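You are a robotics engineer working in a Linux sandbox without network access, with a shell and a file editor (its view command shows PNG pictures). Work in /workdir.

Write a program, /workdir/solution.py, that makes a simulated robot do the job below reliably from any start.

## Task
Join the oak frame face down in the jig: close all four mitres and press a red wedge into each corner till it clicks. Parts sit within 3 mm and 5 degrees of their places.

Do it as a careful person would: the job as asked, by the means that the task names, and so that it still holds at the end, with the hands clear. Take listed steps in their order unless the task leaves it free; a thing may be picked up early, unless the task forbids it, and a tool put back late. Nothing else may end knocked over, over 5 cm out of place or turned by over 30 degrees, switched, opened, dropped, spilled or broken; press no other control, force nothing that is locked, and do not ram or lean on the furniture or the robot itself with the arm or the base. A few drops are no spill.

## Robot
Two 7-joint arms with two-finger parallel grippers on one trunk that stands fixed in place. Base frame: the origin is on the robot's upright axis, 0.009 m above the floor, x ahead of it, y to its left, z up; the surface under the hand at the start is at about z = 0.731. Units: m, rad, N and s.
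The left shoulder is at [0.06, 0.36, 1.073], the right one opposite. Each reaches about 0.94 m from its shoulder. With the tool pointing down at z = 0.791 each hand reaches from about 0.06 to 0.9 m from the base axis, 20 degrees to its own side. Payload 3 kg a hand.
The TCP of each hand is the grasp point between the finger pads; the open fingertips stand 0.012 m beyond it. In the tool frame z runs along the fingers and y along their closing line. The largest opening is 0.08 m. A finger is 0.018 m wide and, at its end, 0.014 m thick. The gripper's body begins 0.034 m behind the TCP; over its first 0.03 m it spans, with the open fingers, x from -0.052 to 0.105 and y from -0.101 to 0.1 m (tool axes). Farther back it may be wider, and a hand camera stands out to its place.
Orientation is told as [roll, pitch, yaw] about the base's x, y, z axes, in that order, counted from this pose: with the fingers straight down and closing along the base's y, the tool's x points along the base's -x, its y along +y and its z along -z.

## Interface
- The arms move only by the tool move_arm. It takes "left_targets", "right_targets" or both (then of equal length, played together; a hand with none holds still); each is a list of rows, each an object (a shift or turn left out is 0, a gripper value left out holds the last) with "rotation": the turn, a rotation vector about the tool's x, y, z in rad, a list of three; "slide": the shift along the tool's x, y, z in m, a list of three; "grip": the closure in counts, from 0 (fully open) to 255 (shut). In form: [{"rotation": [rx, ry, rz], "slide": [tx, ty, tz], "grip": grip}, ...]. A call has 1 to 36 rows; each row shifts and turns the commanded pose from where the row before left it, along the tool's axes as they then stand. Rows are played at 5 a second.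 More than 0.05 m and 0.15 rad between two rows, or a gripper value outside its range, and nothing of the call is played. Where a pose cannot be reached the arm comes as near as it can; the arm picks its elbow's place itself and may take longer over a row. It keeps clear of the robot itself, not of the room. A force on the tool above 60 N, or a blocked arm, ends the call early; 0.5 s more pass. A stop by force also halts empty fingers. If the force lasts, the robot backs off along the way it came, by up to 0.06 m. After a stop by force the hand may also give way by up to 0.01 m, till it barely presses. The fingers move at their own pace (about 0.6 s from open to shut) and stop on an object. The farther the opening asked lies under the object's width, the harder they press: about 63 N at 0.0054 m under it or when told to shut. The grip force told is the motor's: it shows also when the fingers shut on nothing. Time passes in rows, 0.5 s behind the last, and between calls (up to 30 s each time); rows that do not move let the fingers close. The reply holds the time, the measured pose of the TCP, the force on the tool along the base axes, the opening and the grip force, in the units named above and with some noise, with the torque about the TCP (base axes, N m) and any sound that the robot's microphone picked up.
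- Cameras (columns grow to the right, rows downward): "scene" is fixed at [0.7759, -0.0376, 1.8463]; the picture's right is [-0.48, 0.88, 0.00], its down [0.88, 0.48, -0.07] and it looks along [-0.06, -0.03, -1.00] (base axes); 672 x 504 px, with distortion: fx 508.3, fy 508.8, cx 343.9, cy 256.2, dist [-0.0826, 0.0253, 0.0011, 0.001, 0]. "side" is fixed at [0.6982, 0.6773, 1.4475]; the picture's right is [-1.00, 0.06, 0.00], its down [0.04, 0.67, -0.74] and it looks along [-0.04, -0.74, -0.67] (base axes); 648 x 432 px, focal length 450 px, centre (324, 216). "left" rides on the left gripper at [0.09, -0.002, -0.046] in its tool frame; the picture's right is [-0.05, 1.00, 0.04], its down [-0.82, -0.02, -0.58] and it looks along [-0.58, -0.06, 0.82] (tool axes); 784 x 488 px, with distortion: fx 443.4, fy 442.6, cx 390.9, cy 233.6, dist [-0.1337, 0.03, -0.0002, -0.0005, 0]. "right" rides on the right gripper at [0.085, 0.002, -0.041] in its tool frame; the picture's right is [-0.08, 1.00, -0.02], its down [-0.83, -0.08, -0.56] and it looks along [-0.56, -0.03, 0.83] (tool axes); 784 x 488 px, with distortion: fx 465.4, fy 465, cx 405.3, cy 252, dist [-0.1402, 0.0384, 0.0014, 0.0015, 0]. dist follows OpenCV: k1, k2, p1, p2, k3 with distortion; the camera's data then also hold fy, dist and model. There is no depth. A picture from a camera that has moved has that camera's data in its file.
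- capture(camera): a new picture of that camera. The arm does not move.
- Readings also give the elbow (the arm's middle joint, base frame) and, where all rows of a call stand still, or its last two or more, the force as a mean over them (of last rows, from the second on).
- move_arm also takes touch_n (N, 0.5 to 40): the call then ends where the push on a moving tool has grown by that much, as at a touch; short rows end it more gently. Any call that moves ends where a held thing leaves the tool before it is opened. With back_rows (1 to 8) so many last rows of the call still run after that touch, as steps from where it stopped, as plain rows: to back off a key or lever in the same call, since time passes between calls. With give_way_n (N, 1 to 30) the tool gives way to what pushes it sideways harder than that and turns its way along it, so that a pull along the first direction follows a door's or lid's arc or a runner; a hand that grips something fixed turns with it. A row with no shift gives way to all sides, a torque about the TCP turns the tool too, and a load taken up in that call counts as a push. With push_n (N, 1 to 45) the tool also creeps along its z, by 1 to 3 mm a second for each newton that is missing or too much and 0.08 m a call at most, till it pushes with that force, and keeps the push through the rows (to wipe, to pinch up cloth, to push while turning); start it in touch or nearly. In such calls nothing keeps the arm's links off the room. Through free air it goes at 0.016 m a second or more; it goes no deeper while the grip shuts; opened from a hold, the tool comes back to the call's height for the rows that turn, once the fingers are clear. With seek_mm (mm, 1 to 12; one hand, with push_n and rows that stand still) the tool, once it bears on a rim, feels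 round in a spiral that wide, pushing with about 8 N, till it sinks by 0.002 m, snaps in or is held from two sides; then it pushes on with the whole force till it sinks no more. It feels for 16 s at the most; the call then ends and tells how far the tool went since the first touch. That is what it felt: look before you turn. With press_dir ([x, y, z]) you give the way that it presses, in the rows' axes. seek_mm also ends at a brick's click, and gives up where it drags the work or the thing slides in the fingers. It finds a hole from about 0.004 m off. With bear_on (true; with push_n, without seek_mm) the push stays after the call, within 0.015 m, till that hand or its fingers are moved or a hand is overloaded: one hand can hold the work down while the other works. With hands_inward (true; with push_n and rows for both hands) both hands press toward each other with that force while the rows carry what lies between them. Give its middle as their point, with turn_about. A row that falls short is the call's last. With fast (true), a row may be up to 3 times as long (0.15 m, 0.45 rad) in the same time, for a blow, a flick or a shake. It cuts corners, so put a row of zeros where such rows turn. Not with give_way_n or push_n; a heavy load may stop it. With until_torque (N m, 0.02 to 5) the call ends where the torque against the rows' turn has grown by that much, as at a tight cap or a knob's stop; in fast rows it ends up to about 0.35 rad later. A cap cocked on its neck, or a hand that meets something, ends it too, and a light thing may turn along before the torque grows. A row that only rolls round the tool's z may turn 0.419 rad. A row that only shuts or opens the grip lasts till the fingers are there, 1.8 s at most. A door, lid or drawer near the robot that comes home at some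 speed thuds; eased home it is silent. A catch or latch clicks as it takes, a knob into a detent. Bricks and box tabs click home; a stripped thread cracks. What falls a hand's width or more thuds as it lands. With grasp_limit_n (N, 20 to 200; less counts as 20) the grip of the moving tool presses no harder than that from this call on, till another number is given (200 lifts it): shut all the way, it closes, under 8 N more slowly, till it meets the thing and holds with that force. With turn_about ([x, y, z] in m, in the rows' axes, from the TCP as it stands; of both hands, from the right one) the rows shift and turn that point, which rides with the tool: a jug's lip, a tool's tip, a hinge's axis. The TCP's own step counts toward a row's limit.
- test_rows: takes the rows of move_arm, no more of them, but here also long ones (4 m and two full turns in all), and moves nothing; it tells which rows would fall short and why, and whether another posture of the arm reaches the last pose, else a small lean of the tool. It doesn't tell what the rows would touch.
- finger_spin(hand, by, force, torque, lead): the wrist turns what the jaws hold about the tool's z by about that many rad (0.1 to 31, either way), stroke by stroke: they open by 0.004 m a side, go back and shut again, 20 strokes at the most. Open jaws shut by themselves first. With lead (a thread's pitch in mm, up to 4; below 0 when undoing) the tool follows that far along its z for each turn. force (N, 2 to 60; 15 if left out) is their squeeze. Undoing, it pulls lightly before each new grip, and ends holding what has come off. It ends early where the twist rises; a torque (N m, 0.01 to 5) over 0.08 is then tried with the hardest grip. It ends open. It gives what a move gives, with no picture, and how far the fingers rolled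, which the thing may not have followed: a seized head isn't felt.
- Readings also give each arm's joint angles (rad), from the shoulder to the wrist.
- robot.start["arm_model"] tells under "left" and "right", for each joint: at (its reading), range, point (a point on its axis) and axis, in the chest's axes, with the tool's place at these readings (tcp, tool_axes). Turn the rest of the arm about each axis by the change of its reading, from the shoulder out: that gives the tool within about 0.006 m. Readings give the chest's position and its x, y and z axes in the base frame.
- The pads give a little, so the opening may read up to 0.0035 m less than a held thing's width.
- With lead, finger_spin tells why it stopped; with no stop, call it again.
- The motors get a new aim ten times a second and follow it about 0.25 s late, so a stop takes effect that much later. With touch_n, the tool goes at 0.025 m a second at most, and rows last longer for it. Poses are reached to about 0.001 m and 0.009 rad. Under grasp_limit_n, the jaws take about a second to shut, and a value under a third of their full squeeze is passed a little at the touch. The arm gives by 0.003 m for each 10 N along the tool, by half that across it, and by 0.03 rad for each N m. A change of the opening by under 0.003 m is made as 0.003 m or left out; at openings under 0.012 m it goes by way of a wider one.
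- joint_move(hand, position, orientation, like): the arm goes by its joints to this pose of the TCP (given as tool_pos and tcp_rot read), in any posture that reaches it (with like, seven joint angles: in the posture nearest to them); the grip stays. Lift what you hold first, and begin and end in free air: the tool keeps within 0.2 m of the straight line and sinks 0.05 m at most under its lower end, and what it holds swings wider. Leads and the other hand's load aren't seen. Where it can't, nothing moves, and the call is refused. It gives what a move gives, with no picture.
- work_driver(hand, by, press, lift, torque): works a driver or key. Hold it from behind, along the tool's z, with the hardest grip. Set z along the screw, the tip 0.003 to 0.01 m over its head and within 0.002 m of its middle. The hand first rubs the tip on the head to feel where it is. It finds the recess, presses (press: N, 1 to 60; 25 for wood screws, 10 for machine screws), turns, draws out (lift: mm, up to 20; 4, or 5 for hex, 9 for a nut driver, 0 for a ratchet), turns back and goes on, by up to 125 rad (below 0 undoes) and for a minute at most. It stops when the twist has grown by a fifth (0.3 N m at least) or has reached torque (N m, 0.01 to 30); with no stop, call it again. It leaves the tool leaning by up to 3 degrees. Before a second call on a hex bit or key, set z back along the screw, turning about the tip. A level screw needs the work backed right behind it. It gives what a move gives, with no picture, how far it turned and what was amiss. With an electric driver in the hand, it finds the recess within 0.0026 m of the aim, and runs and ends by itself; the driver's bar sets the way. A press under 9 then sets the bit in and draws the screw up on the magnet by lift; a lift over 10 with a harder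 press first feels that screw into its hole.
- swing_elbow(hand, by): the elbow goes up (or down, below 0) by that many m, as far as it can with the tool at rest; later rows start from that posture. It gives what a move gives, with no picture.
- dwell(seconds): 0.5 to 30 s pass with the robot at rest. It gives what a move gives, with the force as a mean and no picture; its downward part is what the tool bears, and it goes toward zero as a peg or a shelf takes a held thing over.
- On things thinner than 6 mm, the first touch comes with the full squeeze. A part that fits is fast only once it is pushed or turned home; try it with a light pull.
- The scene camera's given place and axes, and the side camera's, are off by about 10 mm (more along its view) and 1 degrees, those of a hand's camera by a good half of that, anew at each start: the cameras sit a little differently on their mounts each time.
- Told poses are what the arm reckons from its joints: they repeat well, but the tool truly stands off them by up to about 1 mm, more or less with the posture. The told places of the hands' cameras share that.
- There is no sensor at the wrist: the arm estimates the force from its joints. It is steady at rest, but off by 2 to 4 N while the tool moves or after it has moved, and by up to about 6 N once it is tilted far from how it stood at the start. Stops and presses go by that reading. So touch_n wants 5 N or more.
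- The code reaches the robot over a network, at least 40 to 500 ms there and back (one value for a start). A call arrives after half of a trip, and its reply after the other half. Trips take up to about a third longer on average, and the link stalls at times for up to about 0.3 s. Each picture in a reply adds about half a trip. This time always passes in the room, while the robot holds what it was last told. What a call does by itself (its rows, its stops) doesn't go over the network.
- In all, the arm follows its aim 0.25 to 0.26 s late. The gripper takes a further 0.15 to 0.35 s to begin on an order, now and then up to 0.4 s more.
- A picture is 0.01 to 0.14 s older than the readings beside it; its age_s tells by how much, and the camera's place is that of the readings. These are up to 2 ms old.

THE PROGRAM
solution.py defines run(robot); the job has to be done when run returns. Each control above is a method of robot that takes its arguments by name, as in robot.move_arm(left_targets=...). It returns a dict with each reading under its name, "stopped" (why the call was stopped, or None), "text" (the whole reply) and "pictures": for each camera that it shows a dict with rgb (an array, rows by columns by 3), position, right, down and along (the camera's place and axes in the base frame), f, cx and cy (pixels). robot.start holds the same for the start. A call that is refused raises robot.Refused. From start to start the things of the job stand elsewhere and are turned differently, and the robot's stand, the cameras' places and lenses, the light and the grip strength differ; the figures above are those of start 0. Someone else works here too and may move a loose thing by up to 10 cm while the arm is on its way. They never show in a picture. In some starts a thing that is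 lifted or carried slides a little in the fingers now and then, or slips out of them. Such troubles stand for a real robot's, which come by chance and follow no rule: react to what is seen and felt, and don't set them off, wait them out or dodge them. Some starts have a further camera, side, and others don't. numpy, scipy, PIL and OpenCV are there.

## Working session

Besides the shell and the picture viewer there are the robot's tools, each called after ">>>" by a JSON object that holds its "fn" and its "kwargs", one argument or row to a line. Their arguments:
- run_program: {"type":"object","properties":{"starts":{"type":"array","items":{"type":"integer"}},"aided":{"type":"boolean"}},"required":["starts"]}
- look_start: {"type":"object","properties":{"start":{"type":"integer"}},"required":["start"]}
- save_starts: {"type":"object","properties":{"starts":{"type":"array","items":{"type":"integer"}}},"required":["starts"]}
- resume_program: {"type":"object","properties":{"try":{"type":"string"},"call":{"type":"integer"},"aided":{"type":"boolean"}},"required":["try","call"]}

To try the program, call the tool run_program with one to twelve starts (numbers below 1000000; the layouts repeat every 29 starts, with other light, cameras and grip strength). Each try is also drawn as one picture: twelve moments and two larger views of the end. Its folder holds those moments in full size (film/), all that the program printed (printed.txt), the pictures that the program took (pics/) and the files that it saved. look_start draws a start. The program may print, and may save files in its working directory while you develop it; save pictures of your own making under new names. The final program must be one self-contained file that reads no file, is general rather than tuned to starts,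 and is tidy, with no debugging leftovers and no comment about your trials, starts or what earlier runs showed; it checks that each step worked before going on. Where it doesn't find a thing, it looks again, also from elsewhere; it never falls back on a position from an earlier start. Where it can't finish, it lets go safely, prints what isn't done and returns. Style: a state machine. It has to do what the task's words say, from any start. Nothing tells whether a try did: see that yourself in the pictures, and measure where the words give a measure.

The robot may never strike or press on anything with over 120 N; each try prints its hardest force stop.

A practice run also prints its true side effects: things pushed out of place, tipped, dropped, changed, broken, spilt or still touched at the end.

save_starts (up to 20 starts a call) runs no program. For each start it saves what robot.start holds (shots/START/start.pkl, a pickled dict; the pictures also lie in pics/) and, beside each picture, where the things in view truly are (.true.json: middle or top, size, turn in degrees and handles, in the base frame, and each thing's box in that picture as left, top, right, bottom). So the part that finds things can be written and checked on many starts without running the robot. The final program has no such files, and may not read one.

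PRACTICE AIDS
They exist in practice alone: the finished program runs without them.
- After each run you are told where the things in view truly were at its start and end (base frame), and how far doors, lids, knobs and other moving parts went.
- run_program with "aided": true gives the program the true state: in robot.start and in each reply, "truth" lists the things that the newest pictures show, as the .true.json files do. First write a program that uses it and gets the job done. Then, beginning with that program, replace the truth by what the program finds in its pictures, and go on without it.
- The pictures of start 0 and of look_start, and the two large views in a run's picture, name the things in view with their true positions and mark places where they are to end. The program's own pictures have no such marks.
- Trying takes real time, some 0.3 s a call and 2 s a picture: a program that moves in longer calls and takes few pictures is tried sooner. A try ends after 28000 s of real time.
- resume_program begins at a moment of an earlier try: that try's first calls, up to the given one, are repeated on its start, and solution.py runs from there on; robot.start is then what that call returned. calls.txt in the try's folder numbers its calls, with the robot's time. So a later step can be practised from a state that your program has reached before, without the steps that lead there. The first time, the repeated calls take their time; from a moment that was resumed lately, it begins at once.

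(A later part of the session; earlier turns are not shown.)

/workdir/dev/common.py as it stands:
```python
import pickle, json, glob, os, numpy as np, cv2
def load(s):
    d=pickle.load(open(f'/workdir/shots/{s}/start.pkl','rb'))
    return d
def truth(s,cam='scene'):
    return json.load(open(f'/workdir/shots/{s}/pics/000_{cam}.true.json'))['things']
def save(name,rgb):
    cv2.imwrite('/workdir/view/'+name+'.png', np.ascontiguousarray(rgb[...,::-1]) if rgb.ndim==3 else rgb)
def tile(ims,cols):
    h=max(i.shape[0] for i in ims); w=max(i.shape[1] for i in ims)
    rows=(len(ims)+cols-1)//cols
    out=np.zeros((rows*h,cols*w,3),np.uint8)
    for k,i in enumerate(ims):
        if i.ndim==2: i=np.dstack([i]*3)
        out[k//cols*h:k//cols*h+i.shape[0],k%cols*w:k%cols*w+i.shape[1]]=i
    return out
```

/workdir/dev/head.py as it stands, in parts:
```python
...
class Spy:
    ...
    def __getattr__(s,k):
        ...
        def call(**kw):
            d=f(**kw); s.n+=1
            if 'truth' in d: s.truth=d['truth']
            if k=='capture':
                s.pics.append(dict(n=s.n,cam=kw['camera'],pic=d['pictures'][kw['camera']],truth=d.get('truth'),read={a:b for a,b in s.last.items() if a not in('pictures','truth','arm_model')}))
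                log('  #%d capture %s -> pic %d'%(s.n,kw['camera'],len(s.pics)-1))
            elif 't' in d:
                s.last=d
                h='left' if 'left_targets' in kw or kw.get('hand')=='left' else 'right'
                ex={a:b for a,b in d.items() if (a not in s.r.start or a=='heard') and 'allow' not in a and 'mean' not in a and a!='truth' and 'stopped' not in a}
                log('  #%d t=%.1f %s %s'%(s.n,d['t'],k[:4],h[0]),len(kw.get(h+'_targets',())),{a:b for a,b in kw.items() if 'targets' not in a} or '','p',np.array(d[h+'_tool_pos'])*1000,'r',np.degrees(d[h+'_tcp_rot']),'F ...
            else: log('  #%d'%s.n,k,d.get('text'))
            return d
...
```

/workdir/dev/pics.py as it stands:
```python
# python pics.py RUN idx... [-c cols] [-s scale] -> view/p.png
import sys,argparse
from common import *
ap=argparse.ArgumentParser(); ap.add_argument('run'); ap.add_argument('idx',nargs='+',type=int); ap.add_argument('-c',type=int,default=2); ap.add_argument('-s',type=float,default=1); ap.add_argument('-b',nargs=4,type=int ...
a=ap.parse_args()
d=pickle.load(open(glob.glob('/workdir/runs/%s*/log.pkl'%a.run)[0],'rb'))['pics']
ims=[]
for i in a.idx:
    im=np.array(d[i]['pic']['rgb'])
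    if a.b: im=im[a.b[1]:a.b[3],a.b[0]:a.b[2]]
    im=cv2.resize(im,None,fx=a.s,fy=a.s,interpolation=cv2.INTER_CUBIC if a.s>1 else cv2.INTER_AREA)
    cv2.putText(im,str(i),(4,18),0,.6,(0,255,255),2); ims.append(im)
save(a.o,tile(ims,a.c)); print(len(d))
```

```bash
    def pose(self, jig):
        return jig.pose @ Pose(np.array(self.middle) * MM * jig.scale, turn(Z * self.yaw))


@dataclass
class Carry:
    """A plan: an arm takes a part with a grip, its fingers at these gaps before and after, and brings it to a goal."""
    arm: Arm
    part: Thing
    grip: Pose
    width: float
    gaps: tuple
    goal: Pose


class Bench:
    """What is known of the table, the jig and the parts, and the ways in which the arms can get at them."""

    def __init__(self, arms, ground, jig):
        self.arms, self.ground, self.jig = arms, ground, jig
        self.seats = [Place(LONG, (0, -67, 11), 0), Place(LONG, (0, 67, 11), np.pi),
                      Place(SHORT, (92, 0, 11), np.pi / 2), Place(SHORT, (-92, 0, 11), -np.pi / 2)]
        self.pockets = [Place(WEDGE, (95 * x, 70 * y, 22), heading([x, -y])) for x in (1, -1) for y in (1, -1)]
        self.loose, self.failed_grips = [], []

    def others(self, part=None):
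        placed = [place.part for place in self.seats + self.pockets if place.part]
        return [thing for thing in (self.jig, *self.loose, *placed) if thing is not part]

    def missing(self, *shapes):
        """Whether a part of one of these shapes has still to be found."""
        empty = [place.shape for place in self.seats + self.pockets if not place.part]
        return any(empty.count(shape) > [part.shape for part in self.loose].count(shape) for shape in shapes)

    def free(self, points, part=None):
        return not any(thing.holds(points).any() for thing in (self.ground, *self.others(part)))

    def play(self, part, pose, grip, width):
        """The room that each finger has beside a part at a pose; 0 where the hand does not fit."""
        for play in (5 * MM, 3.2 * MM, 2 * MM):
            points = (pose @ grip)(hand_points(width + 2 * play, play))
            if points[:, 2].min() > part.at(pose).foot + MM and self.free(points, part):
                return play
        return 0

    def plan_carry(self, part, goals, steepest=1.0):
        """The easiest way to bring a part to one of the goals, with the tool leaning no more than that; or None."""
        def strain(arm, tool):
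            slack = arm.slack(tool) if -tool.R[2, 2] > np.cos(steepest) else -1
            return max(0, 1 - slack / 0.02) + 2 * max(0, -arm.side * tool.p[1]) if slack > 0 else np.inf

        least, plan = np.inf, None
        grips = wedge_grips(part) if part.shape is WEDGE else side_grips(part)
        for cost, grip, width in sorted(grips, key=lambda grip: grip[0]):
            tool = part.pose @ grip
            cost += 3 * sum(norm(tool.p - failed.p) < 0.01 and abs(tool.R[:, 1] @ failed.R[:, 1]) > 0.9
                            for failed in self.failed_grips)
            able = {arm: total for arm in self.arms if cost < least and (total := cost + strain(arm, tool)) < least}
            before = self.play(part, part.pose, grip, width) if able else 0
            for arm, (extra, goal) in itertools.product(able if before else (), goals):
                total = able[arm] + extra + strain(arm, goal @ grip) + 7 * MM / before - 1.4
                after = self.play(part, goal, grip, width) if total < least else 0
                if after and (total := total + 7 * MM / after - 1.4) < least:
                    least, plan = total, Carry(arm, part, grip, width, (width + 2 * before, width + 2 * after), goal)
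        return plan

    def plan_fit(self, part, place):
        """A way to bring a part to its place. A wedge is only started in its pocket; a far side may be rolled in."""
        pose = place.pose(self.jig)
        if part.shape is WEDGE:
            return self.plan_carry(part, landings(part, pose.moved(Z * (part.half[2] - 3.5 * MM))), steepest=0.52)
        if self.free(part.at(pose.moved(Z * 3 * MM)).place(part.shape.points * [0.9, 0.8, 1]), part):
            return self.plan_carry(part, landings(part, pose, [-X * tilt for tilt in (0.06, 0.12, 0.2, 0.28)]))
        return None

    def spare_poses(self, part):
        """Poses for a part on the bare table with room round it, those between the arms first."""
        spots = box(self.jig.pose.p[0] + np.arange(-0.27, 0.1, 0.03), np.arange(-0.39, 0.4, 0.03),
                    [self.ground.height + part.half[2]])
        wide = part.half + 0.02
        area = box(np.arange(-wide[0], wide[0], 6 * MM), np.arange(-wide[1], wide[1], 6 * MM), [3 * MM - part.half[2]])
        for spot in sorted(spots, key=lambda spot: norm(spot[:2] - (0.5, 0))):
            for yaw in np.radians([90, -90, 0, 180, 45, -45, 135, -135]):
                points = Pose(spot, turn(Z * yaw))(area)
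                if points[:, 0].min() > self.jig.pose.p[0] - 0.32 and self.free(points, part):
                    yield Pose(spot, turn(Z * yaw))

    def plan_aside(self, part, place):
        """A way to lay a part flat on the bare table, such that it can go on from there to a place."""
        tilts = [axis * tilt for axis in (X, -X, Y, -Y) for tilt in (0.2, 0.4)] if part.shape is WEDGE else []
        for pose in itertools.islice(self.spare_poses(part), 32 if self.can_lift(part) else 0):
            plan = self.plan_carry(part, landings(part, pose, tilts))
            if plan and (part.shape is not place.shape or self.when_at(part, pose, self.plan_fit, place)):
                return plan
        return None

    def can_lift(self, part):
        return self.plan_carry(part, [(0, part.pose)]) is not None

    @staticmethod
    def when_at(part, pose, question, *details):
        """The answer to a question about a part, were it at another pose."""
        true_pose, part.pose = part.pose, pose
        answer = question(part, *details)
        part.pose = true_pose
        return answer

    def plan_touch(self, part, *points):
        """An arm and its poses that put the shut fingertips on these points of a part's upper face; or None."""
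        arms = sorted(self.arms, key=lambda arm: norm(points[0] - arm.aim.p))
        for lean, arm in itertools.product(np.radians([0, 10, -10, 20, -20, 28, -28, 36, 42, 48]), arms):
            for yaw in yaw_and_lean(arm.aim.R)[0] + np.array(sorted(range(-11, 13), key=abs)) * np.pi / 12:
                R = attitude(yaw) @ turn(Y * lean)
                poses = [Pose(point - R @ [-9 * MM * np.sign(lean), 0, TIP], R) for point in points]
                if all(arm.slack(pose) > 4 * MM and self.free(pose(hand_points(0, 2 * MM)) + Z * 2 * MM, part)
                       for pose in poses):
                    return arm, poses
        return None

    def plan_drag(self, part):
        """An arm and its poses that draw a part by its upper face to where it can be lifted; or None."""
        top = part.pose.p + Z * abs(part.pose.R[2]) @ part.half if part.shape is WEDGE else part.place(RABBET_WALL)
        for distance, bearing in itertools.product((0.02, 0.04, 0.06, 0.09, 0.12, 0.16), np.arange(12) * np.pi / 6):
            shift = turn(Z * bearing) @ X * distance
            clear = all(self.free(part.edges + Z * 3 * MM + t * shift, part) for t in np.linspace(0.2, 1.2, 12))
            touch = clear and self.plan_touch(part, top, top + shift)
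            if touch and all(self.when_at(part, part.pose.moved(t * shift), self.can_lift) for t in (0.7, 1)):
                return touch
        return None


E
cat > src/60_job.py <<'E'
# ---------------------------------------------------------------- the job

ROUGH_TABLE = 0.74
HEADROOM = 0.062
HOVER = 0.055
MOST_SETBACKS = 16


class Job:
    """The state machine. A state is a method that does one step, checks it and returns the next state."""

    def __init__(self, robot):
        self.robot = robot
        self.arms = [Arm(robot, "left"), Arm(robot, "right")]
        self.table = ROUGH_TABLE
        self.bench = self.focus = self.place = self.carry = self.touch = None
        self.holding = False
        self.setbacks = 0

    def run(self):
        state = self.find_jig
        while state:
            log("==", state.__name__)  # DEV
            try:
                state = state()
            except (Setback, self.robot.Refused) as trouble:
                print(f"{state.__name__}: {trouble}")
                log("!!", trouble)  # DEV
                self.setbacks += 1
                state = None if state == self.leave else self.recover if self.setbacks < MOST_SETBACKS else self.leave
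        undone = self.undone()
        print("Not done: " + "; ".join(undone) if undone else "The frame is joined and all four wedges are home.")

    def undone(self):
        if not self.bench:
            return ["the jig was not found, so nothing was joined"]
        return [f"the {place.shape.name} at {place.middle[:2]} mm in the jig"
                for place in self.bench.seats + self.bench.pockets if not place.home]

    # ---- moving and looking

    def go(self, arm, goal):
        """Bring a hand to a pose or above it, with the other arm out of the way."""
        for other in self.arms:
            if other is not arm and norm(other.aim.p - other.rest.p) > 0.01:
                self.cross(other, other.rest)
        self.cross(arm, goal)

    def cross(self, arm, goal):
        """Travel just high enough for the hand and its load to clear what lies on the table."""
        points = hand_points(OPEN, 0)
        if self.holding and arm is self.carry.arm:
            points = np.vstack([points, self.carry.part.at(self.carry.grip.inverse()).corners])
        level = self.table + HEADROOM - min((points @ pose.R[2]).min() for pose in [arm.aim, *arm.path(goal, 0.05, 0.2)])
        if arm.aim.p[2] < level - 2 * MM and not arm.move(arm.aim.moved(Z * (level - arm.aim.p[2]))):
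            raise Setback(f"the {arm.name} hand could not rise")
        arm.travel(goal.moved(Z * max(0, level - goal.p[2])))

    def look_at(self, target, distance, base=0.0, along=None, arms=None):
        """Pictures of a target from above: one, or two from places a base apart. None if no hand gets there."""
        def awkwardness(choice):
            arm, pose = choice
            camera = pose.R @ arm.mount.R
            askew = 0 if along is None else 1 - abs(camera[:, 0] @ along)
            roll = abs(arm.posture(pose)[2] - arm.posture(arm.aim)[2])
            return 2 * np.arccos(-camera[2, 2]) + 2 * askew + 0.15 * roll + norm(pose.p - arm.aim.p)

        choices = [(arm, arm.viewpoint(target, distance, yaw, tilt)) for arm in arms or self.arms
                   for yaw in np.arange(16) * np.pi / 8 for tilt in (-0.1, 0.2, 0.5, 0.8)]
        for arm, pose in sorted(choices, key=awkwardness):
            step = pose.R @ arm.mount.R @ [0.45, 0.22, 0] * base
            poses = [pose.moved(step), pose.moved(-step)] if base else [pose]
            if all(arm.slack(pose) > 0.01 and pose.p[2] > self.table + HEADROOM + TIP for pose in poses):
                return [self.look_from(arm, pose) for pose in poses]
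        return []

    def look_from(self, arm, pose):
        self.go(arm, pose)
        view = arm.look()
        if self.bench:
            self.bench.ground.add(view)
        return view

    def lower(self, arm, *poses):
        """Come down through poses, the last part of the way by touch. Gives how far above the last one it ended."""
        if not arm.move(Pose([*poses[0].p[:2], poses[-1].p[2] + 0.026], poses[0].R)):
            raise Setback(f"the {arm.name} hand stopped on its way down")
        arm.move(*poses, step=2.5 * MM, touch_n=8)
        log("   lowered", (arm.tool.p - poses[-1].p) * 1000, np.degrees(rotvec(arm.tool.R @ poses[-1].R.T)))  # DEV
        return arm.tool.p[2] - poses[-1].p[2]

    def let_go(self):
        arm = self.carry.arm
        arm.grip(self.carry.gaps[1])
        self.holding = False
        arm.move(arm.aim.moved(Z * 0.03), step=0.01)

    # ---- measuring

    def parts_near(self, spot, along=None, arms=None):
        """From close by: the sides that lie along a line through a spot or, with no line, the wedge there."""
        scale = self.bench.jig.scale
        if along is None:
            views = self.look_at(spot, 0.17, 0.08, arms=arms) or self.look_at(spot, 0.26, 0.1, arms=arms)
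            return [wedge] if views and (wedge := find_wedge(views, spot, scale)) else []
        views = self.look_at(spot, 0.27, 0.1, along, arms)
        sides = find_sides(views, spot[2] - SIDE_HEIGHT / 2, scale) if views else []
        return [side for side in sides if side.support > 0.42
                and all(view.shows(view.project(side.edges)).mean() > 0.85 for view in views)]

    def adopt(self, parts):
        """Take note of parts that are new: as loose, or as started in a pocket."""
        bench = self.bench
        for part in parts:
            if any(overlap(part, other) for other in bench.others(bench.jig)):
                continue
            log("   adopt", desc(part), terr(part))  # DEV
            for pocket in bench.pockets if part.shape is WEDGE else ():
                mouth = pocket.pose(bench.jig).p
                if norm((part.pose.p - mouth)[:2]) < 3 * MM and 1.5 * MM < mouth[2] - part.foot < 0.017:
                    pocket.part = part
                    break
            else:
                bench.loose.append(part)

    def measure_jig(self, arms=None):
        """Fit the jig anew and see which of its seats have a side in them."""
        bench = self.bench
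        views = self.look_at(bench.jig.pose.p, 0.32, 0.13, bench.jig.pose.R[:, 0], arms)
        if not views:
            raise Setback("no hand can look at the jig")
        jig = fit(bench.jig, views, spread(2, 0.01, 0.01, 1), bench.others(bench.jig))
        log("   jig", desc(jig), terr(jig))  # DEV
        if jig.support < 0.35:
            jig = find_jig(views, self.table, MM)
        if jig is None:
            self.bench = None
            raise Setback("the jig is not where it was")
        bench.jig = jig
        for seat in bench.seats:
            due = Thing(seat.shape, seat.pose(jig), jig.scale)
            side = fit_side(due, views, bench.others(seat.part))
            if is_oak(side):  # DEV
                log("   seat", desc(side.at(due.pose.inverse() @ side.pose)), norm(side.corners - due.corners).max() * 1000)  # DEV
            seat.home = is_oak(side) and norm(side.corners - due.corners).max() < 2.2 * MM
            seat.part = side if seat.home else None
            if seat.home:
                bench.loose = [part for part in bench.loose if not overlap(part, side)]

    def measure_pocket(self, arm):
        """Fit the mouth of the pocket that is to be filled, from close by."""
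        due = Thing(POCKET, self.place.pose(self.bench.jig), self.bench.jig.scale)
        views = self.look_at(due.pose.p, 0.16, 0.08, arms=[arm])
        self.mouth = fit(due, views, spread(0.8, 0.5, 0.01, 0.5)) if views else due
        log("   pocket", desc(self.mouth.at(due.pose.inverse() @ self.mouth.pose)))  # DEV
        if self.mouth.support < 0.35:
            raise Setback("the pocket is not where it should be")

    def update_grip(self, view):
        """See whether the load has slid in the fingers, and allow for it."""
        carry = self.carry
        held, view = carry.part.at(carry.grip.inverse()), view.within(carry.arm.tool)
        doubt = spread(3, 2, 3, 0.3) * [1, 0.1, 1, 0.1, 1, 1, 0]
        unmoved, moved = fit(held, [view], doubt / 20, search=False), fit(held, [view], doubt)
        log("   held %.2f %.2f" % (unmoved.support, moved.support), (moved.pose.p - held.pose.p) * 1000, np.degrees(rotvec(moved.pose.R @ held.pose.R.T)), terr(held.at(carry.arm.tool @ held.pose), carry.arm.tool.R))  # DEV
        if moved.support > max(0.3, unmoved.support + 0.1) and norm(moved.corners - held.corners).max() > 1.5 * MM:
            carry.grip = moved.pose.inverse()
            log("   SLID")  # DEV

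    # ---- states

    def find_jig(self):
        """Find the jig roughly: with the fixed cameras, else with those on the hands."""
        for arm in self.arms:
            self.cross(arm, arm.rest)
        fixed = (View(self.robot.capture(camera=name)["pictures"][name])
                 for name in ("scene", "side") if name in self.robot.start["pictures"])
        moving = (view for x, y in itertools.product((0.7, 0.55), (0, 0.2, -0.2))
                  for view in self.look_at(np.array([x, y, self.table]), 0.42, along=Y))
        for view in itertools.chain(fixed, moving) if self.setbacks % 2 == 0 else moving:
            if jig := find_jig([view], self.table, 1.5 * MM):
                self.focus, self.jig_axis = jig.pose.p, jig.pose.R[:, 0]
                return self.calibrate
        raise Setback("the jig is not in sight")

    def calibrate(self):
        """Settle how the cameras sit on the hands, the table's height, and the jig's place and size."""
        views, heights = [], []
        for arm in self.arms:
            middle = np.append(self.focus[:2] + (-0.15 - 0.02 * (self.setbacks % 3), 0.1 * arm.side), self.table)
            yaw = heading(middle - arm.shoulder) - arm.side * np.pi / 4
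            poses = [arm.viewpoint(middle, distance, yaw + roll, tilt) for roll, tilt, distance in CALIBRATION_VIEWS]
            own = [self.look_from(arm, pose) for pose in poses if arm.slack(pose) > 0]
            arm.correction, arm.wood, height = calibrate(own, middle)
            views += own
            heights.append(height)
        self.table = np.mean(heights)
        close = self.look_at(np.append(self.focus[:2], self.table), 0.35, 0.13, self.jig_axis)
        jig = close and find_jig(close, self.table, MM)
        if not jig:
            raise Setback("the jig is not where it seemed to be")
        log("   jig", desc(jig), terr(jig))  # DEV
        self.bench = Bench(self.arms, Ground(self.table), jig)
        for view in views + close:
            self.bench.ground.add(view)
        return self.survey

    def survey(self):
        """Look over the table, starting where the last trouble was, till every part is accounted for."""
        bench, height = self.bench, self.table + BOARD + 0.012 * (self.setbacks % 3 == 2)
        drift = turn(Z * 2.4 * self.setbacks) @ X * 0.03
        around = [bench.jig.pose.p + drift + (x, y * side, 0) for x, y in LOOKOUTS for side in (-1, 1)]
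        for target in [self.focus] * (self.setbacks > 0) + around:
            for view in self.look_at(np.append(target[:2], height), 0.4, along=Y) if bench.missing(LONG, SHORT, WEDGE) else ():
                for side in find_sides([view], height, bench.jig.scale) if bench.missing(LONG, SHORT) else ():
                    if bench.missing(LONG, SHORT) and not any(overlap(side, other) for other in bench.others(bench.jig)):
                        self.adopt(self.parts_near(side.pose.p, side.pose.R[:, 0]))
                for blob in red_blobs(view, height + 5 * MM):
                    ray = view.hit(middle_of(blob), self.table + np.linspace(0, 0.05, 12)[:, None])
                    known = any(norm(ray - part.pose.p).min() < 0.01 for part in bench.others() if part.shape is WEDGE)
                    if bench.missing(WEDGE) and not known:
                        self.adopt(self.parts_near(ray[4]))
        return self.choose

    def choose(self):
        """Decide on the next step: the sides first, beginning with the farthest seat, then the wedges."""
        bench = self.bench
        places = [seat for seat in bench.seats if not seat.home] or [pocket for pocket in bench.pockets if not pocket.home]
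        if not places:
            return self.check_frame
        places.sort(key=lambda place: (not place.part, -min(norm(place.pose(bench.jig).p - arm.shoulder) for arm in self.arms)))
        self.place = places[0]
        if self.place.part:
            return self.press_wedge
        if not any(seat.home for seat in bench.seats):
            places = places[:1]
        parts = sorted(bench.loose, key=lambda part: min(norm(part.pose.p - arm.shoulder) for arm in self.arms))
        pairs = [(part, place) for place in places for part in parts if part.shape is place.shape]
        on_jig = [(part, places[0]) for part in parts if (abs(bench.jig.pose.local(part.edges)) < bench.jig.half + Z).all(1).any()]
        for part, self.place in pairs:
            if carry := bench.plan_fit(part, self.place):
                self.carry = carry
                return self.sight_place
        for part, place in pairs + on_jig:
            if carry := bench.plan_aside(part, place):
                self.carry, self.place = carry, None
                return self.pick
        for part, _ in pairs + on_jig:
            if touch := bench.plan_drag(part):
                self.touch = touch
                bench.loose.remove(part)
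                return self.drag
        bench.loose.clear()
        raise Setback(f"no {places[0].shape.name} is in sight and within reach")

    def sight_place(self):
        """Measure the place with the hand that is to fill it, so that the hand's own errors cancel."""
        carry, before = self.carry, self.place.pose(self.bench.jig)
        if carry.part.shape is WEDGE:
            self.measure_pocket(carry.arm)
        elif self.bench.jig.views[0].arm is not carry.arm:
            self.measure_jig([carry.arm])
        carry.goal = before.inverse() @ carry.goal
        return self.pick

    def pick(self):
        bench, carry = self.bench, self.carry
        arm, part = carry.arm, carry.part
        log("   plan", arm.name, desc(part), "grip", carry.grip.p * 1000, np.degrees(yaw_and_lean(carry.grip.R)[1]), np.array(carry.gaps) * 1000, desc(part.at(carry.goal)))  # DEV
        bench.loose.remove(part)
        self.focus = part.pose.p
        views = part.views
        if views[0].arm is not arm:
            views = self.look_at(part.pose.p, 0.17 + part.half[0], 0.09, part.pose.R[:, 0], [arm]) or views
        self.go(arm, (part.pose @ carry.grip).moved(Z * HOVER))
        arm.grip(carry.gaps[0])
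        view = arm.look()
        carry.part = part = fit(part, [*views, view], spread(1, 1, 0.2, 0.5), bench.others())
        log("   hover %.2f" % fit(part, [view], spread(0.3, 0.3, 0.3, 0.3), bench.others(), search=False).support, desc(part), terr(part))  # DEV
        if fit(part, [view], spread(0.3, 0.3, 0.3, 0.3), bench.others(), search=False).support < 0.4:
            raise Setback(f"the {part.shape.name} is not where it was")
        tool = part.pose @ carry.grip
        bench.failed_grips.append(tool)
        if self.lower(arm, tool.moved(unit(Z - tool.R[:, 1] * tool.R[2, 1]) * 0.015), tool) > 1.5 * MM:
            raise Setback(f"the fingers met something beside the {part.shape.name}")
        carry.grip = carry.grip.moved(carry.grip.R @ (tool.local(arm.tool.p) * [1, 0, 1]))
        arm.grip(0)
        if not -4.5 * MM < arm.gap - carry.width < 1.5 * MM:
            arm.grip(max(carry.gaps[0], arm.gap + 5 * MM))
            raise Setback(f"the fingers missed the {part.shape.name}")
        self.holding = True
        if self.place is None:
            return self.lay_aside
        return self.start_wedge if part.shape is WEDGE else self.lay_side

    def bring(self, pose):
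        """Carry the load to above a pose and see how it lies in the fingers."""
        carry = self.carry
        self.go(carry.arm, (pose @ carry.grip).moved(Z * 0.045))
        self.focus = pose.p
        view = carry.arm.look()
        if carry.arm.gap < carry.width - 5 * MM:
            raise Setback(f"the {carry.part.shape.name} slipped from the fingers")
        self.update_grip(view)
        return view

    def lay_side(self):
        """Lower a side into its seat, a little outside of it while it passes its neighbours' mitres."""
        bench, carry, seat = self.bench, self.carry, self.place
        goal = seat.pose(bench.jig) @ carry.goal
        view = self.bring(goal)
        load = carry.part.at(carry.arm.tool @ carry.grip.inverse())
        jig = fit(bench.jig, [view], spread(0.3, 0.3, 0.1, 0.2), [load, *bench.others(bench.jig)], search=False)
        log("   jig check %.2f" % jig.support, (jig.pose.p - bench.jig.pose.p) * 1000)  # DEV
        if 0 < jig.support < 0.15:
            raise Setback("the jig is not where it was")
        for shift in (0, 1.5 * MM, -1.5 * MM):
            tool = (goal @ carry.grip).moved(goal.R[:, 0] * shift)
            if self.lower(carry.arm, tool.moved(Z * 0.016 - goal.R[:, 1] * 1.8 * MM), tool) < 0.0105:
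                break
        else:
            raise Setback(f"the {seat.shape.name} does not go into its seat")
        self.let_go()
        self.measure_jig([carry.arm])
        if not seat.home:
            raise Setback(f"the {seat.shape.name} does not lie true in its seat")
        return self.choose

    def start_wedge(self):
        """Set a wedge into the mouth of its pocket."""
        carry = self.carry
        view = self.bring(self.mouth.pose @ carry.goal)
        mouth = fit(self.mouth, [*self.mouth.views, view], spread(0.5, 0.5, 0.01, 0.3), search=False)
        log("   mouth %.2f" % fit(mouth, [view], spread(0.3, 0.3, 0.1, 0.3), search=False).support, (mouth.pose.p - self.mouth.pose.p) * 1000)  # DEV
        if fit(mouth, [view], spread(0.3, 0.3, 0.1, 0.3), search=False).support < 0.2:
            raise Setback("the pocket is not where it was")
        tool = mouth.pose @ carry.goal @ carry.grip
        across = unit(np.cross(tool.R[:, 1], Z))
        if not any(self.lower(carry.arm, tool.moved(across * shift * MM)) < 1.2 * MM for shift in (0, 1.2, -1.2)):
            raise Setback("the wedge does not go into its pocket")
        self.let_go()
        self.place.part = carry.part.at(mouth.pose @ carry.goal)
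        return self.press_wedge

    def press_wedge(self):
        """Press a started wedge down with the shut fingertips, harder each time, till it clicks."""
        pocket, wedge = self.place, self.place.part
        self.focus = mouth = np.append(wedge.pose.p[:2], pocket.pose(self.bench.jig).p[2])
        touch = self.bench.plan_touch(wedge, mouth)
        pocket.part = None
        if not touch:
            raise Setback("no hand can press on the wedge")
        arm, (flush,) = touch
        if norm(arm.aim.p - flush.p) > 0.05 or norm(rotvec(arm.aim.R.T @ flush.R)) > 0.2:
            self.go(arm, flush.moved(Z * 0.03))
        arm.move(flush.moved(Z * 0.018), gap=0, rest=2)
        clicks = arm.clicks
        for force in (12, 22, 32, 40):
            arm.move(flush.moved(-Z * 0.02), step=1.5 * MM, touch_n=force)
            log("   press", force, (arm.tool.p - flush.p) * 1000, arm.clicks - clicks)  # DEV
            if arm.clicks > clicks:
                break
        arm.move(flush.moved(Z * 0.03), step=0.01)
        if arm.clicks == clicks:
            raise Setback("the wedge did not click")
        pocket.part, pocket.home = wedge.at(Pose(mouth - Z * wedge.half[2], wedge.pose.R)), True
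        return self.choose

    def lay_aside(self):
        """Put the load down on the bare table, to be taken up again with a better grip."""
        carry = self.carry
        self.bring(carry.goal)
        self.lower(carry.arm, carry.goal @ carry.grip)
        self.let_go()
        self.adopt(self.parts_near(carry.goal.p, None if carry.part.shape is WEDGE else carry.goal.R[:, 0]))
        return self.survey

    def drag(self):
        """Draw a part that cannot be gripped into the open, with the shut fingertips on its upper face."""
        arm, (start, end) = self.touch
        self.focus = end.p
        self.go(arm, start.moved(Z * HOVER))
        arm.grip(0)
        if abs(self.lower(arm, start.moved(-Z * 6 * MM)) - 6 * MM) < 4 * MM:
            arm.move(arm.aim.moved(end.p - start.p), step=6 * MM, push_n=10, press_dir=(-start.R[2]).tolist())
        arm.move(arm.aim.moved(Z * 0.04), step=0.01)
        self.setbacks += 1
        return self.survey

    def check_frame(self):
        """A last look: four sides in their seats and a wedge in each corner."""
        self.measure_jig()
        jig = self.bench.jig
        for pocket in self.bench.pockets:
            mouth = pocket.pose(jig).p
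            if not any(norm(view.hit(middle_of(blob), mouth[2]) - mouth) < 3 * MM
                       for view in jig.views for blob in red_blobs(view, mouth[2])):
                pocket.part, pocket.home = None, False
        if self.undone():
            raise Setback("the frame is not whole")
        return self.leave

    def recover(self):
        """Put back what is held, lift the hands, and take stock again."""
        if self.holding:
            carry, self.focus = self.carry, self.carry.arm.tool.p
            carry.arm.grip(0)
            if carry.arm.gap > 4 * MM:
                self.bring(carry.part.pose)
                self.lower(carry.arm, carry.part.pose @ carry.grip)
            carry.gaps = carry.gaps[::-1]
            self.let_go()
        if not self.bench:
            return self.find_jig
        self.measure_jig()
        return self.survey

    def leave(self):
        """Set down what is still held and take both hands away."""
        if self.holding:
            arm = self.carry.arm
            arm.move(Pose([*arm.aim.p[:2], self.table + TIP], arm.aim.R), step=3 * MM, touch_n=8)
            self.let_go()
        for arm in sorted(self.arms, key=lambda arm: arm.aim.p[2]):
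            self.cross(arm, arm.rest)
        return None


def run(robot):
    Job(robot).run()
E
python - <<'E'
s=open('/workdir/src/60_job.py').read()
s=s.replace('''MOST_SETBACKS = 16
''','''MOST_SETBACKS = 16
CALIBRATION_VIEWS = [(-2.3, 0, 0.2), (-1.6, 0.3, 0.3), (-0.8, 0.6, 0.28), (-0.8, 0, 0.19), (0, 0.3, 0.34),
                     (0.8, 0.6, 0.19), (0.8, 0, 0.28), (1.6, 0.4, 0.3), (2.3, 0, 0.2)]  # roll, tilt, distance
LOOKOUTS = [(0.04, 0.28), (0.18, 0.32), (-0.14, 0.32), (-0.16, 0.05), (0.16, 0.05), (0.04, 0.45)]  # from the jig
''')
open('/workdir/src/60_job.py','w').write(s)
E
cat > dev/tail.py <<'E'

def terr(f,R=np.eye(3)):
    tr=SPY.truth
    if not tr: return ''
    T=[t for t in (from_truth(u,f.scale) for u in tr) if t and t.shape is f.shape]
    if not T: return ''
    t=min(T,key=lambda t:norm(t.pose.p-f.pose.p)); sym=2*np.pi if 'side' in f.shape.name else np.pi
    return 'err %s'%np.r_[(f.pose.p-t.pose.p)@R*1000,np.degrees((heading(f.pose.R[:,0])-heading(t.pose.R[:,0])+sym/2)%sym-sym/2)].round(1)
def run(robot):
    global SPY
    SPY=Spy(robot); t0=time.time(); c0=time.process_time()
    try:
        job=Job(SPY); job.run()
    finally:
        print('calls %d pics %d t=%.0f real %.0f cpu %.0f'%(SPY.n,len(SPY.pics),SPY.last['t'],time.time()-t0,time.process_time()-c0))
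        SPY.dump(**{a.name:(a.correction.p,a.correction.R,job.table,a.wood) for a in job.arms})
E
cat > dev/mk.sh <<'E'
#!/bin/bash
# mk.sh dev | final
cd /workdir
if [ "$1" = final ]; then cat src/*.py | grep -v '# DEV$' > solution.py; else cat src/*.py dev/head.py dev/tail.py > solution.py; fi
python -m py_compile solution.py && wc -l solution.py
E
sed -i "s/'gap %.1f %.0fN'/'E',np.round(np.array(d[h+'_elbow'])*1000),'gap %.1f %.0fN'/; s/,'T',d\[h+'_ft_torque'\]//" dev/head.py; dev/mk.sh dev; df -h /workdir | tail -1
```

```text
1395 solution.py
/dev/vda        252G  3.1G   79G   4% /
```

>>> {"fn": "run_program", "kwargs": {
  "starts": [4],
  "aided": true
}}

```text
start 4: the program crashed; ended at 374 s after 320 calls; force stops 0; side effects: none; picture: runs/013_start4/film.png
truly, at the start (base frame, m): frame jig middle [0.611, -0.04, 0.761], turned -4.0 degrees; long oak side middle [0.515, 0.294, 0.769], turned 1.0 degrees; short oak side middle [0.698, -0.287, 0.769], turned -171.0 degrees; long oak side middle [0.557, 0.203, 0.769], turned 29.0 degrees; short oak side middle [0.753, -0.391, 0.769], turned 6.0 degrees; red corner wedge middle [0.555, -0.223, 0.765], turned 153.0 degrees; red corner wedge middle [0.707, -0.234, 0.765], turned -64.0 degrees; red corner wedge middle [0.56, -0.354, 0.765], turned -142.0 degrees; red corner wedge middle [0.541, -0.444, 0.765], turned -137.0 degrees; long side board middle [0.555, 0.277, 0.754], turned -98.0 degrees; short side board middle [0.658, -0.342, 0.754], turned -92.0 degrees
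truly, at the end (base frame, m): frame jig middle [0.61, -0.04, 0.761], turned -4.0 degrees; long oak side middle [0.614, 0.023, 0.772], turned 176.0 degrees; short oak side middle [0.697, -0.045, 0.772], turned 86.0 degrees; long oak side middle [0.557, 0.203, 0.769], turned 29.0 degrees; short oak side middle [0.753, -0.391, 0.769], turned 6.0 degrees; red corner wedge middle [0.555, -0.223, 0.765], turned 153.0 degrees; red corner wedge middle [0.707, -0.234, 0.765], turned -64.0 degrees; red corner wedge middle [0.56, -0.354, 0.765], turned -142.0 degrees; red corner wedge middle [0.541, -0.444, 0.765], turned -137.0 degrees; short side board middle [0.658, -0.342, 0.754], turned -92.0 degrees; long side board middle [0.555, 0.277, 0.754], turned -98.0 degrees
lay_side: the short side does not lie true in its seat
lay_side: the long side does not lie true in its seat
lay_side: the long side does not lie true in its seat
calls 320 pics 72 t=374 real 311 cpu 28
Traceback (most recent call last):
  File "solution.py", line 1392, in run
    job=Job(SPY); job.run()
                  ~~~~~~~^^
  File "solution.py", line 945, in run
    state = state()
  File "solution.py", line 1190, in pick
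    bench.loose.remove(part)
    ~~~~~~~~~~~~~~~~~~^^^^^^
ValueError: list.remove(x): x not in list
```

```bash
cd /workdir && grep -v '^  #' runs/013_start4/log.txt | cut -c1-200 | head -90
```

```text
== find_jig
jig guess jig p=[596.   -30.5  753.16] rpy=[  0.    0.  177.5] s=0.9400 sup=0.87
== calibrate
calib 1107 0.38136446 [ -1.8   -2.69  -7.54  -7.58   5.97   1.29 749.71] 0.15881759492296366
calib 1425 0.5849298 [  1.69  -4.42   1.04   5.12  12.08  -4.62 748.5 ] 0.1889009662245783
jig guess jig p=[611.   -39.78 762.26] rpy=[  0.    0.  177.5] s=0.9400 sup=0.69
   jig jig p=[611.   -40.45 762.2 ] rpy=[  0.    0.  176.5] s=0.9355 sup=0.81 err [-0.  -0.5  0.2  0.5]
== survey
   adopt short side p=[ 697.82 -287.46  768.65] rpy=[  -0.     -0.   -171.36] s=0.9355 sup=0.80 err [-0.2 -0.5 -0.3 -0.4]
   adopt short side p=[ 753.13 -391.84  768.28] rpy=[-0.    0.    5.94] s=0.9355 sup=0.74 err [ 0.1 -0.8 -0.7 -0.1]
wedge 0.6594789579376777 0.6547459564863806
   adopt wedge p=[ 541.09 -444.6   763.5 ] rpy=[-0.    0.   88.77] s=0.9355 sup=0.66 err [ 0.1 -0.6 -1.5  0.8]
wedge 0.6639658193033064 0.6524342083496831
   adopt wedge p=[ 560.45 -354.21  763.72] rpy=[-0.    0.   83.34] s=0.9355 sup=0.66 err [ 0.4 -0.2 -1.3  0.3]
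wedge 0.7657746750405511 0.7681810171964558
   adopt wedge p=[ 706.6  -234.21  762.77] rpy=[  0.   -0.  160.8] s=0.9355 sup=0.77 err [-0.4 -0.2 -2.2 -0.2]
wedge 0.7526612626110254 0.3799537244476218
   adopt wedge p=[ 555.21 -223.62  763.08] rpy=[-0.   -0.   17.68] s=0.9355 sup=0.75 err [ 0.2 -0.6 -1.9 -0.3]
   adopt long side p=[515.87 293.34 770.57] rpy=[0.   0.   1.01] s=0.9355 sup=0.70 err [ 0.9 -0.7  1.6  0. ]
   adopt long side p=[557.35 202.33 770.95] rpy=[ 0.   -0.   29.03] s=0.9355 sup=0.69 err [ 0.4 -0.7  1.9  0. ]
== choose
== sight_place
== pick
   plan right short side p=[ 697.82 -287.46  768.65] rpy=[  -0.     -0.   -171.36] s=0.9355 sup=0.80 grip [-14.03  -3.27  11.06] [ 0. -0.  0.] [37.13 37.13] short side p=[0. 0. 0.] rpy=[0. 0. 0.] s=0.
   hover 0.75 short side p=[ 697.97 -287.39  768.4 ] rpy=[  -0.     -0.27 -171.32] s=0.9355 sup=0.79 err [-0.  -0.4 -0.6 -0.3]
   lowered [-0.4   0.13 -0.09] [-0.    0.01  0.01]
== lay_side
   held 0.29 0.59 [ 0.14 -0.39  0.02] [-0.    0.12 -0.06] err [ 0.2  1.   0.5 -0.3]
   jig check 0.49 [-0.14  0.21 -0.63]
   lowered [0.46 0.84 9.03] [ 0.11 -0.12  0.19]
   jig jig p=[611.07 -40.42 762.2 ] rpy=[  0.     0.   176.51] s=0.9355 sup=0.81 err [ 0.1 -0.4  0.2  0.5]
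   seat short side p=[ 0.22  1.89 -0.37] rpy=[0.   0.   0.33] s=0.9355 sup=0.73 2.4057675067311157
!! the short side does not lie true in its seat
== recover
   jig jig p=[611.22 -40.57 762.2 ] rpy=[  0.    0.  176.5] s=0.9355 sup=0.80 err [ 0.2 -0.6  0.2  0.5]
   seat short side p=[ 0.23  1.92 -0.35] rpy=[0.   0.   0.34] s=0.9355 sup=0.73 2.4440828428175467
== survey
   adopt short side p=[695.19 -45.65 772.1 ] rpy=[-0.   -0.   86.92] s=0.9355 sup=0.81 err [ 0.2 -0.6  0.1 -0.1]
== choose
== sight_place
== pick
   plan right short side p=[695.19 -45.65 772.1 ] rpy=[-0.   -0.   86.92] s=0.9355 sup=0.81 grip [-14.03  -3.27  11.06] [ 0. -0.  0.] [37.13 37.13] short side p=[0. 0. 0.] rpy=[0. 0. 0.] s=0.9355 sup=
   hover 0.69 short side p=[695.07 -45.43 772.  ] rpy=[-0.12  0.06 86.82] s=0.9355 sup=0.75 err [ 0.1 -0.4  0.  -0.2]
   lowered [0.07 0.01 0.51] [ 0.17 -0.12 -0.01]
== lay_side
   held 0.30 0.59 [ 0.34 -0.19 -0.24] [ 0.02 -0.17 -0.14] err [0.4 0.  0.7 0.3]
   jig check 0.52 [-0.42  0.1  -0.57]
   lowered [0.96 0.42 9.83] [-0.01 -0.11 -0.1 ]
   jig jig p=[611.01 -40.47 762.2 ] rpy=[  0.     0.   176.51] s=0.9355 sup=0.80 err [ 0.  -0.5  0.2  0.5]
   seat short side p=[0.46 0.42 0.04] rpy=[ 0.    0.   -0.45] s=0.9355 sup=0.75 1.0958168978772105
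== choose
== sight_place
   jig jig p=[610.9  -40.32 762.21] rpy=[  0.     0.   176.47] s=0.9355 sup=0.52 err [-0.1 -0.3  0.2  0.5]
   seat short side p=[0.49 0.57 2.41] rpy=[ 0.   -0.   -0.39] s=0.9355 sup=0.68 2.67624355415934
== pick
   plan left long side p=[515.87 293.34 770.57] rpy=[0.   0.   1.01] s=0.9355 sup=0.70 grip [44.9  -3.27 11.06] [ 0. -0.  0.] [37.13 37.13] long side p=[0. 0. 0.] rpy=[0. 0. 0.] s=0.9355 sup=0.70
   hover 0.66 long side p=[515.9  293.64 769.97] rpy=[0.18 0.02 0.98] s=0.9355 sup=0.69 err [ 0.9 -0.4  1.  -0. ]
   lowered [-0.65 -0.39  0.19] [-0.19  0.09 -0.2 ]
== lay_side
   held 0.11 0.70 [-0.42  0.32 -0.56] [-0.15  0.02  0.5 ] err [ 1.  -0.2 -1.7  0.5]
   SLID
   jig check 0.36 [-0.82  0.35  1.25]
   lowered [-0.11  0.02  8.44] [-0.07 -0.94  0.22]
   jig jig p=[610.89 -40.71 762.21] rpy=[  0.     0.   176.45] s=0.9355 sup=0.49 err [-0.1 -0.7  0.2  0.4]
   seat long side p=[-1.59 -0.94 15.7 ] rpy=[0.01 4.57 0.65] s=0.9355 sup=0.77 24.096424561211304
   seat short side p=[0.48 0.11 2.2 ] rpy=[ 0.   -0.   -0.29] s=0.9355 sup=0.55 2.294541758503616
!! the long side does not lie true in its seat
== recover
   jig jig p=[610.62 -40.48 762.22] rpy=[  0.01   0.01 176.43] s=0.9355 sup=0.47 err [-0.4 -0.5  0.2  0.4]
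   seat long side p=[-1.36 -0.87 16.12] rpy=[-0.    4.43  0.64] s=0.9355 sup=0.78 24.25199988122635
   seat short side p=[ 0.23 -0.29  1.39] rpy=[ 0.01 -0.01 -0.27] s=0.9355 sup=0.54 1.5585088272795045
== survey
   adopt long side p=[616.53  23.06 786.63] rpy=[  0.22   6.05 177.  ] s=0.9355 sup=0.71 err [ 0.5  0.1  2.6 -0. ]
== choose
== sight_place
== pick
   plan left long side p=[616.53  23.06 786.63] rpy=[  0.22   6.05 177.  ] s=0.9355 sup=0.71 grip [-28.07  -3.27  11.06] [ 0. -0.  0.] [37.13 37.13] long side p=[0. 0. 0.] rpy=[0. 0. 0.] s=0.9355 sup=
   hover 0.72 long side p=[616.93  22.88 785.65] rpy=[  0.51   6.29 177.03] s=0.9355 sup=0.67 err [ 0.9 -0.1  1.6  0. ]
   lowered [0.75 0.03 0.01] [-0.18 -0.01  0.05]
== lay_side
   held 0.56 0.69 [-0.08 -0.26 -0.55] [-0.07  0.12  0.02] err [ 0.5  0.8 -1.5  0.3]
   jig check 0.40 [-0.12  0.23  0.85]
   lowered [ 0.43 -0.46  1.1 ] [-0.25 -0.38 -0.13]
   jig jig p=[610.87 -40.54 762.22] rpy=[  0.01   0.01 176.46] s=0.9355 sup=0.53 err [ 0.9 -0.5  0.2  0.5]
   seat long side p=[0.9  0.13 4.76] rpy=[-0.73 -1.27 -0.05] s=0.9355 sup=0.72 7.34550386006449
   seat short side p=[ 0.1  -0.07  2.49] rpy=[ 0.01 -0.01 -0.01] s=0.9355 sup=0.58 2.506359435994279
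!! the long side does not lie true in its seat
== recover
   jig jig p=[610.87 -40.8  762.23] rpy=[  0.01   0.01 176.44] s=0.9355 sup=0.49 err [ 0.9 -0.8  0.2  0.4]
   seat long side p=[0.94 0.15 3.58] rpy=[-0.01 -0.01 -0.04] s=0.9355 sup=0.72 3.722386105828367
```

```bash
cd /workdir && awk '/== pick/{n++} n==1' runs/013_start4/log.txt | cut -c1-190 | head -32; grep -B1 "lowered" runs/013_start4/log.txt | grep '#' | cut -c1-190
```

```text
== pick
   plan right short side p=[ 697.82 -287.46  768.65] rpy=[  -0.     -0.   -171.36] s=0.9355 sup=0.80 grip [-14.03  -3.27  11.06] [ 0. -0.  0.] [37.13 37.13] short side p=[0. 0. 0.] rpy=[0. 0
  #137 t=152.7 join l 0 {'hand': 'left', 'position': [0.4527400962787921, 0.2581101039890527, 1.0796927297704109], 'like': [0.23475835101002707, -0.27144675248031946, 0.14004707419821416, 2.
  #138 t=154.5 join l 0 {'hand': 'left', 'position': [0.360056, 0.359924, 1.2029999999999998], 'like': [-0.04267442101081309, -0.8244675295105334, 0.02901178201512115, 2.4481988876290837, 0.
  #139 t=156.7 join r 0 {'hand': 'right', 'position': [0.47729787251138056, -0.33409032207644995, 1.0802388311788742], 'like': [-0.04189184037307473, -0.40353485600660827, 0.0962179675911596
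  #140 t=158.8 join r 0 {'hand': 'right', 'position': [0.5942517450227611, -0.3081046441528999, 0.9574776623577484], 'like': [0.09657774885135446, 0.1155811668479921, -1.125006658158947e-10,
  #141 t=161.0 join r 0 {'hand': 'right', 'position': [0.7112056175341417, -0.2821189662293499, 0.8347164935366227], 'like': [0.11877860431157188, 0.635630989939476, 4.745693205061872e-11, 1
  #142 t=162.8 move r 3  p [ 711.  -282.   834.9] r [   0.23    0.17 -171.31] F [-0.22, -1.46, -0.61] E [ 312. -330. 1278.] gap 37.4 0N  
  #143 t=163.6 move r 1  p [ 711.1 -282.   834.9] r [   0.23    0.17 -171.31] F [-0.24, -1.5, -0.64] E [ 312. -330. 1278.] gap 37.4 0N  
  #144 capture right -> pic 37
   hover 0.75 short side p=[ 697.97 -287.39  768.4 ] rpy=[  -0.     -0.27 -171.32] s=0.9355 sup=0.79 err [-0.  -0.4 -0.6 -0.3]
  #145 t=164.7 move r 2  p [ 711.3 -282.2  805.5] r [   0.     -0.29 -171.31] F [-0.4, 0.6, -1.6] E [ 324. -330. 1262.] gap 37.4 0N  
  #146 t=167.5 move r 11 {'touch_n': 8} p [ 711.  -281.9  779.3] r [   0.     -0.29 -171.31] F [-1.5, 0.8, -0.7] E [ 334. -329. 1248.] gap 37.4 0N  
   lowered [-0.4   0.13 -0.09] [-0.    0.01  0.01]
  #147 t=169.0 move r 3  p [ 711.  -281.9  779.3] r [   0.     -0.29 -171.31] F [-1.22, 0.73, -0.7] E [ 334. -329. 1248.] gap 27.3 35N  
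== lay_side
  #148 t=170.2 move r 3  p [ 710.9 -281.8  832.4] r [   0.     -0.29 -171.2 ] F [0.1, -0.8, -2.7] E [ 314. -333. 1277.] gap 27.3 35N  
  #149 t=172.3 join r 0 {'hand': 'right', 'position': [0.7053694628435513, -0.17078120776361932, 0.8326759213315602], 'like': [0.2849424093934076, 0.6834640020738854, -6.024993061415345e-11,
  #150 t=174.6 join r 0 {'hand': 'right', 'position': [0.6993350794758364, -0.05953678031091955, 0.8326759213315602], 'like': [0.4391496338668132, 0.7775584157779065, 4.669373592182389e-11, 
  #151 t=175.3 move r 1  p [699.4 -59.  832.4] r [-0.23 -0.11 86.69] F [-0.97, -0.25, -1.26] E [ 315. -243. 1240.] gap 27.3 35N  
  #152 capture right -> pic 38
   held 0.29 0.59 [ 0.14 -0.39  0.02] [-0.    0.12 -0.06] err [ 0.2  1.   0.5 -0.3]
   jig check 0.49 [-0.14  0.21 -0.63]
  #153 t=176.4 move r 2  p [701.3 -59.5 810.2] r [-0.23 -0.11 86.69] F [-0.5, 1.7, -0.4] E [ 322. -241. 1227.] gap 27.3 35N  
  #154 t=179.0 move r 11 {'touch_n': 8} p [699.8 -58.7 792.5] r [-0.11 -0.11 86.69] F [-3.4, -1.8, -0.4] E [ 326. -238. 1218.] gap 27.3 35N stopped in row 10 (right hand): TOUCH 
   lowered [0.46 0.84 9.03] [ 0.11 -0.12  0.19]
  #155 t=180.6 move r 3  p [700.2 -59.4 791.8] r [-0.11 -0.11 86.69] F [-0.57, 0.7, -1.25] E [ 326. -239. 1218.] gap 37.4 0N  
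  #156 t=181.9 move r 4  p [699.9 -59.6 822.2] r [-0.11 -0.11 86.69] F [1.1, -0.7, -1.5] E [ 318. -243. 1235.] gap 37.4 0N  
  #157 t=182.7 move r 1  p [699.8 -59.3 825.8] r [-0.11 -0.11 86.69] F [0.6, 0.0, -2.0] E [ 318. -243. 1236.] gap 37.4 0N  
  #158 t=183.9 join r 0 {'hand': 'right', 'position': [0.6402623965367794, -0.00831978405871274, 0.9169561220105429], 'like': [0.5946974883436136, 0.6390399910597488, -3.916456574211332e-11,
  #159 t=185.4 join r 0 {'hand': 'right', 'position': [0.5807247930735588, 0.04206043188257452, 1.007962936382065], 'like': [0.7662274624803245, 0.6266473715655662, 6.418158684622495e-11, 1.
  #160 t=186.2 move r 1  p [ 580.5   42.4 1007.7] r [ 0.11 28.42 90.13] F [0.38, -0.41, -1.53] E [ 241. -184. 1281.] gap 37.4 0N  
  #146 t=167.5 move r 11 {'touch_n': 8} p [ 711.  -281.9  779.3] r [   0.     -0.29 -171.31] F [-1.5, 0.8, -0.7] E [ 334. -329. 1248.] gap 37.4 0N  
  #154 t=179.0 move r 11 {'touch_n': 8} p [699.8 -58.7 792.5] r [-0.11 -0.11 86.69] F [-3.4, -1.8, -0.4] E [ 326. -238. 1218.] gap 27.3 35N stopped in row 10 (right hand): TOUCH 
  #187 t=213.2 move r 12 {'touch_n': 8} p [697.6 -59.6 783.6] r [-0.23 -0.11 86.8 ] F [0.0, -0.8, -2.6] E [ 327. -237. 1215.] gap 37.4 0N  
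  #194 t=221.3 move r 11 {'touch_n': 8} p [700.5 -59.6 793.9] r [-0.11  0.   86.4 ] F [-0.8, 0.2, -2.4] E [ 326. -240. 1219.] gap 27.3 35N stopped in row 10 (right hand): TOUCH 
  #224 t=260.2 move l 12 {'touch_n': 8} p [560.2 290.7 781.2] r [   0.     -0.11 -179.22] F [0.4, 0.3, 0.6] E [ 270.  337. 1322.] gap 36.7 0N  
  #232 t=274.0 move l 12 {'touch_n': 8} p [570.2  27.6 791.6] r [-0.17 -0.97 -2.81] F [0.7, 2.0, 1.4] E [ 266.  219. 1284.] gap 27.6 35N stopped in row 11 (left hand): TOUCH 
  #271 t=318.4 move l 12 {'touch_n': 8} p [644.5  24.9 799.7] r [  0.69   6.3  177.1 ] F [0.1, 0.2, 0.3] E [ 295.  226. 1256.] gap 37.4 0N  
  #278 t=326.9 move l 12 {'touch_n': 8} p [643.9  23.1 784.6] r [  0.23   0.4  176.3 ] F [1.8, 1.6, 3.1] E [ 306.  225. 1240.] gap 27.6 35N  
```

```bash
cd /workdir/dev && sed -i "s/if 'targets' not in a} or ''/if 'targets' not in a and k!='joint_move'} or ''/" head.py && grep -n "capture" ../runs/013_start4/log.txt | awk '{print $2,$NF}' | tail -36 | tr '\n' ';'; python pics.py 013 38 53 54 63 -c 2 -s .9
```

```text
#136 36;#144 37;#152 38;#161 39;#164 40;#167 41;#170 42;#174 43;#177 44;#180 45;#185 46;#192 47;#201 48;#204 49;#212 50;#215 51;#222 52;#230 53;#240 54;#243 55;#246 56;#249 57;#254 58;#259 59;#262 60;#269 61;#276 62;#287 63;#290 64;#293 65;#296 66;#301 67;#306 68;#309 69;#317 70;#320 71;72
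```

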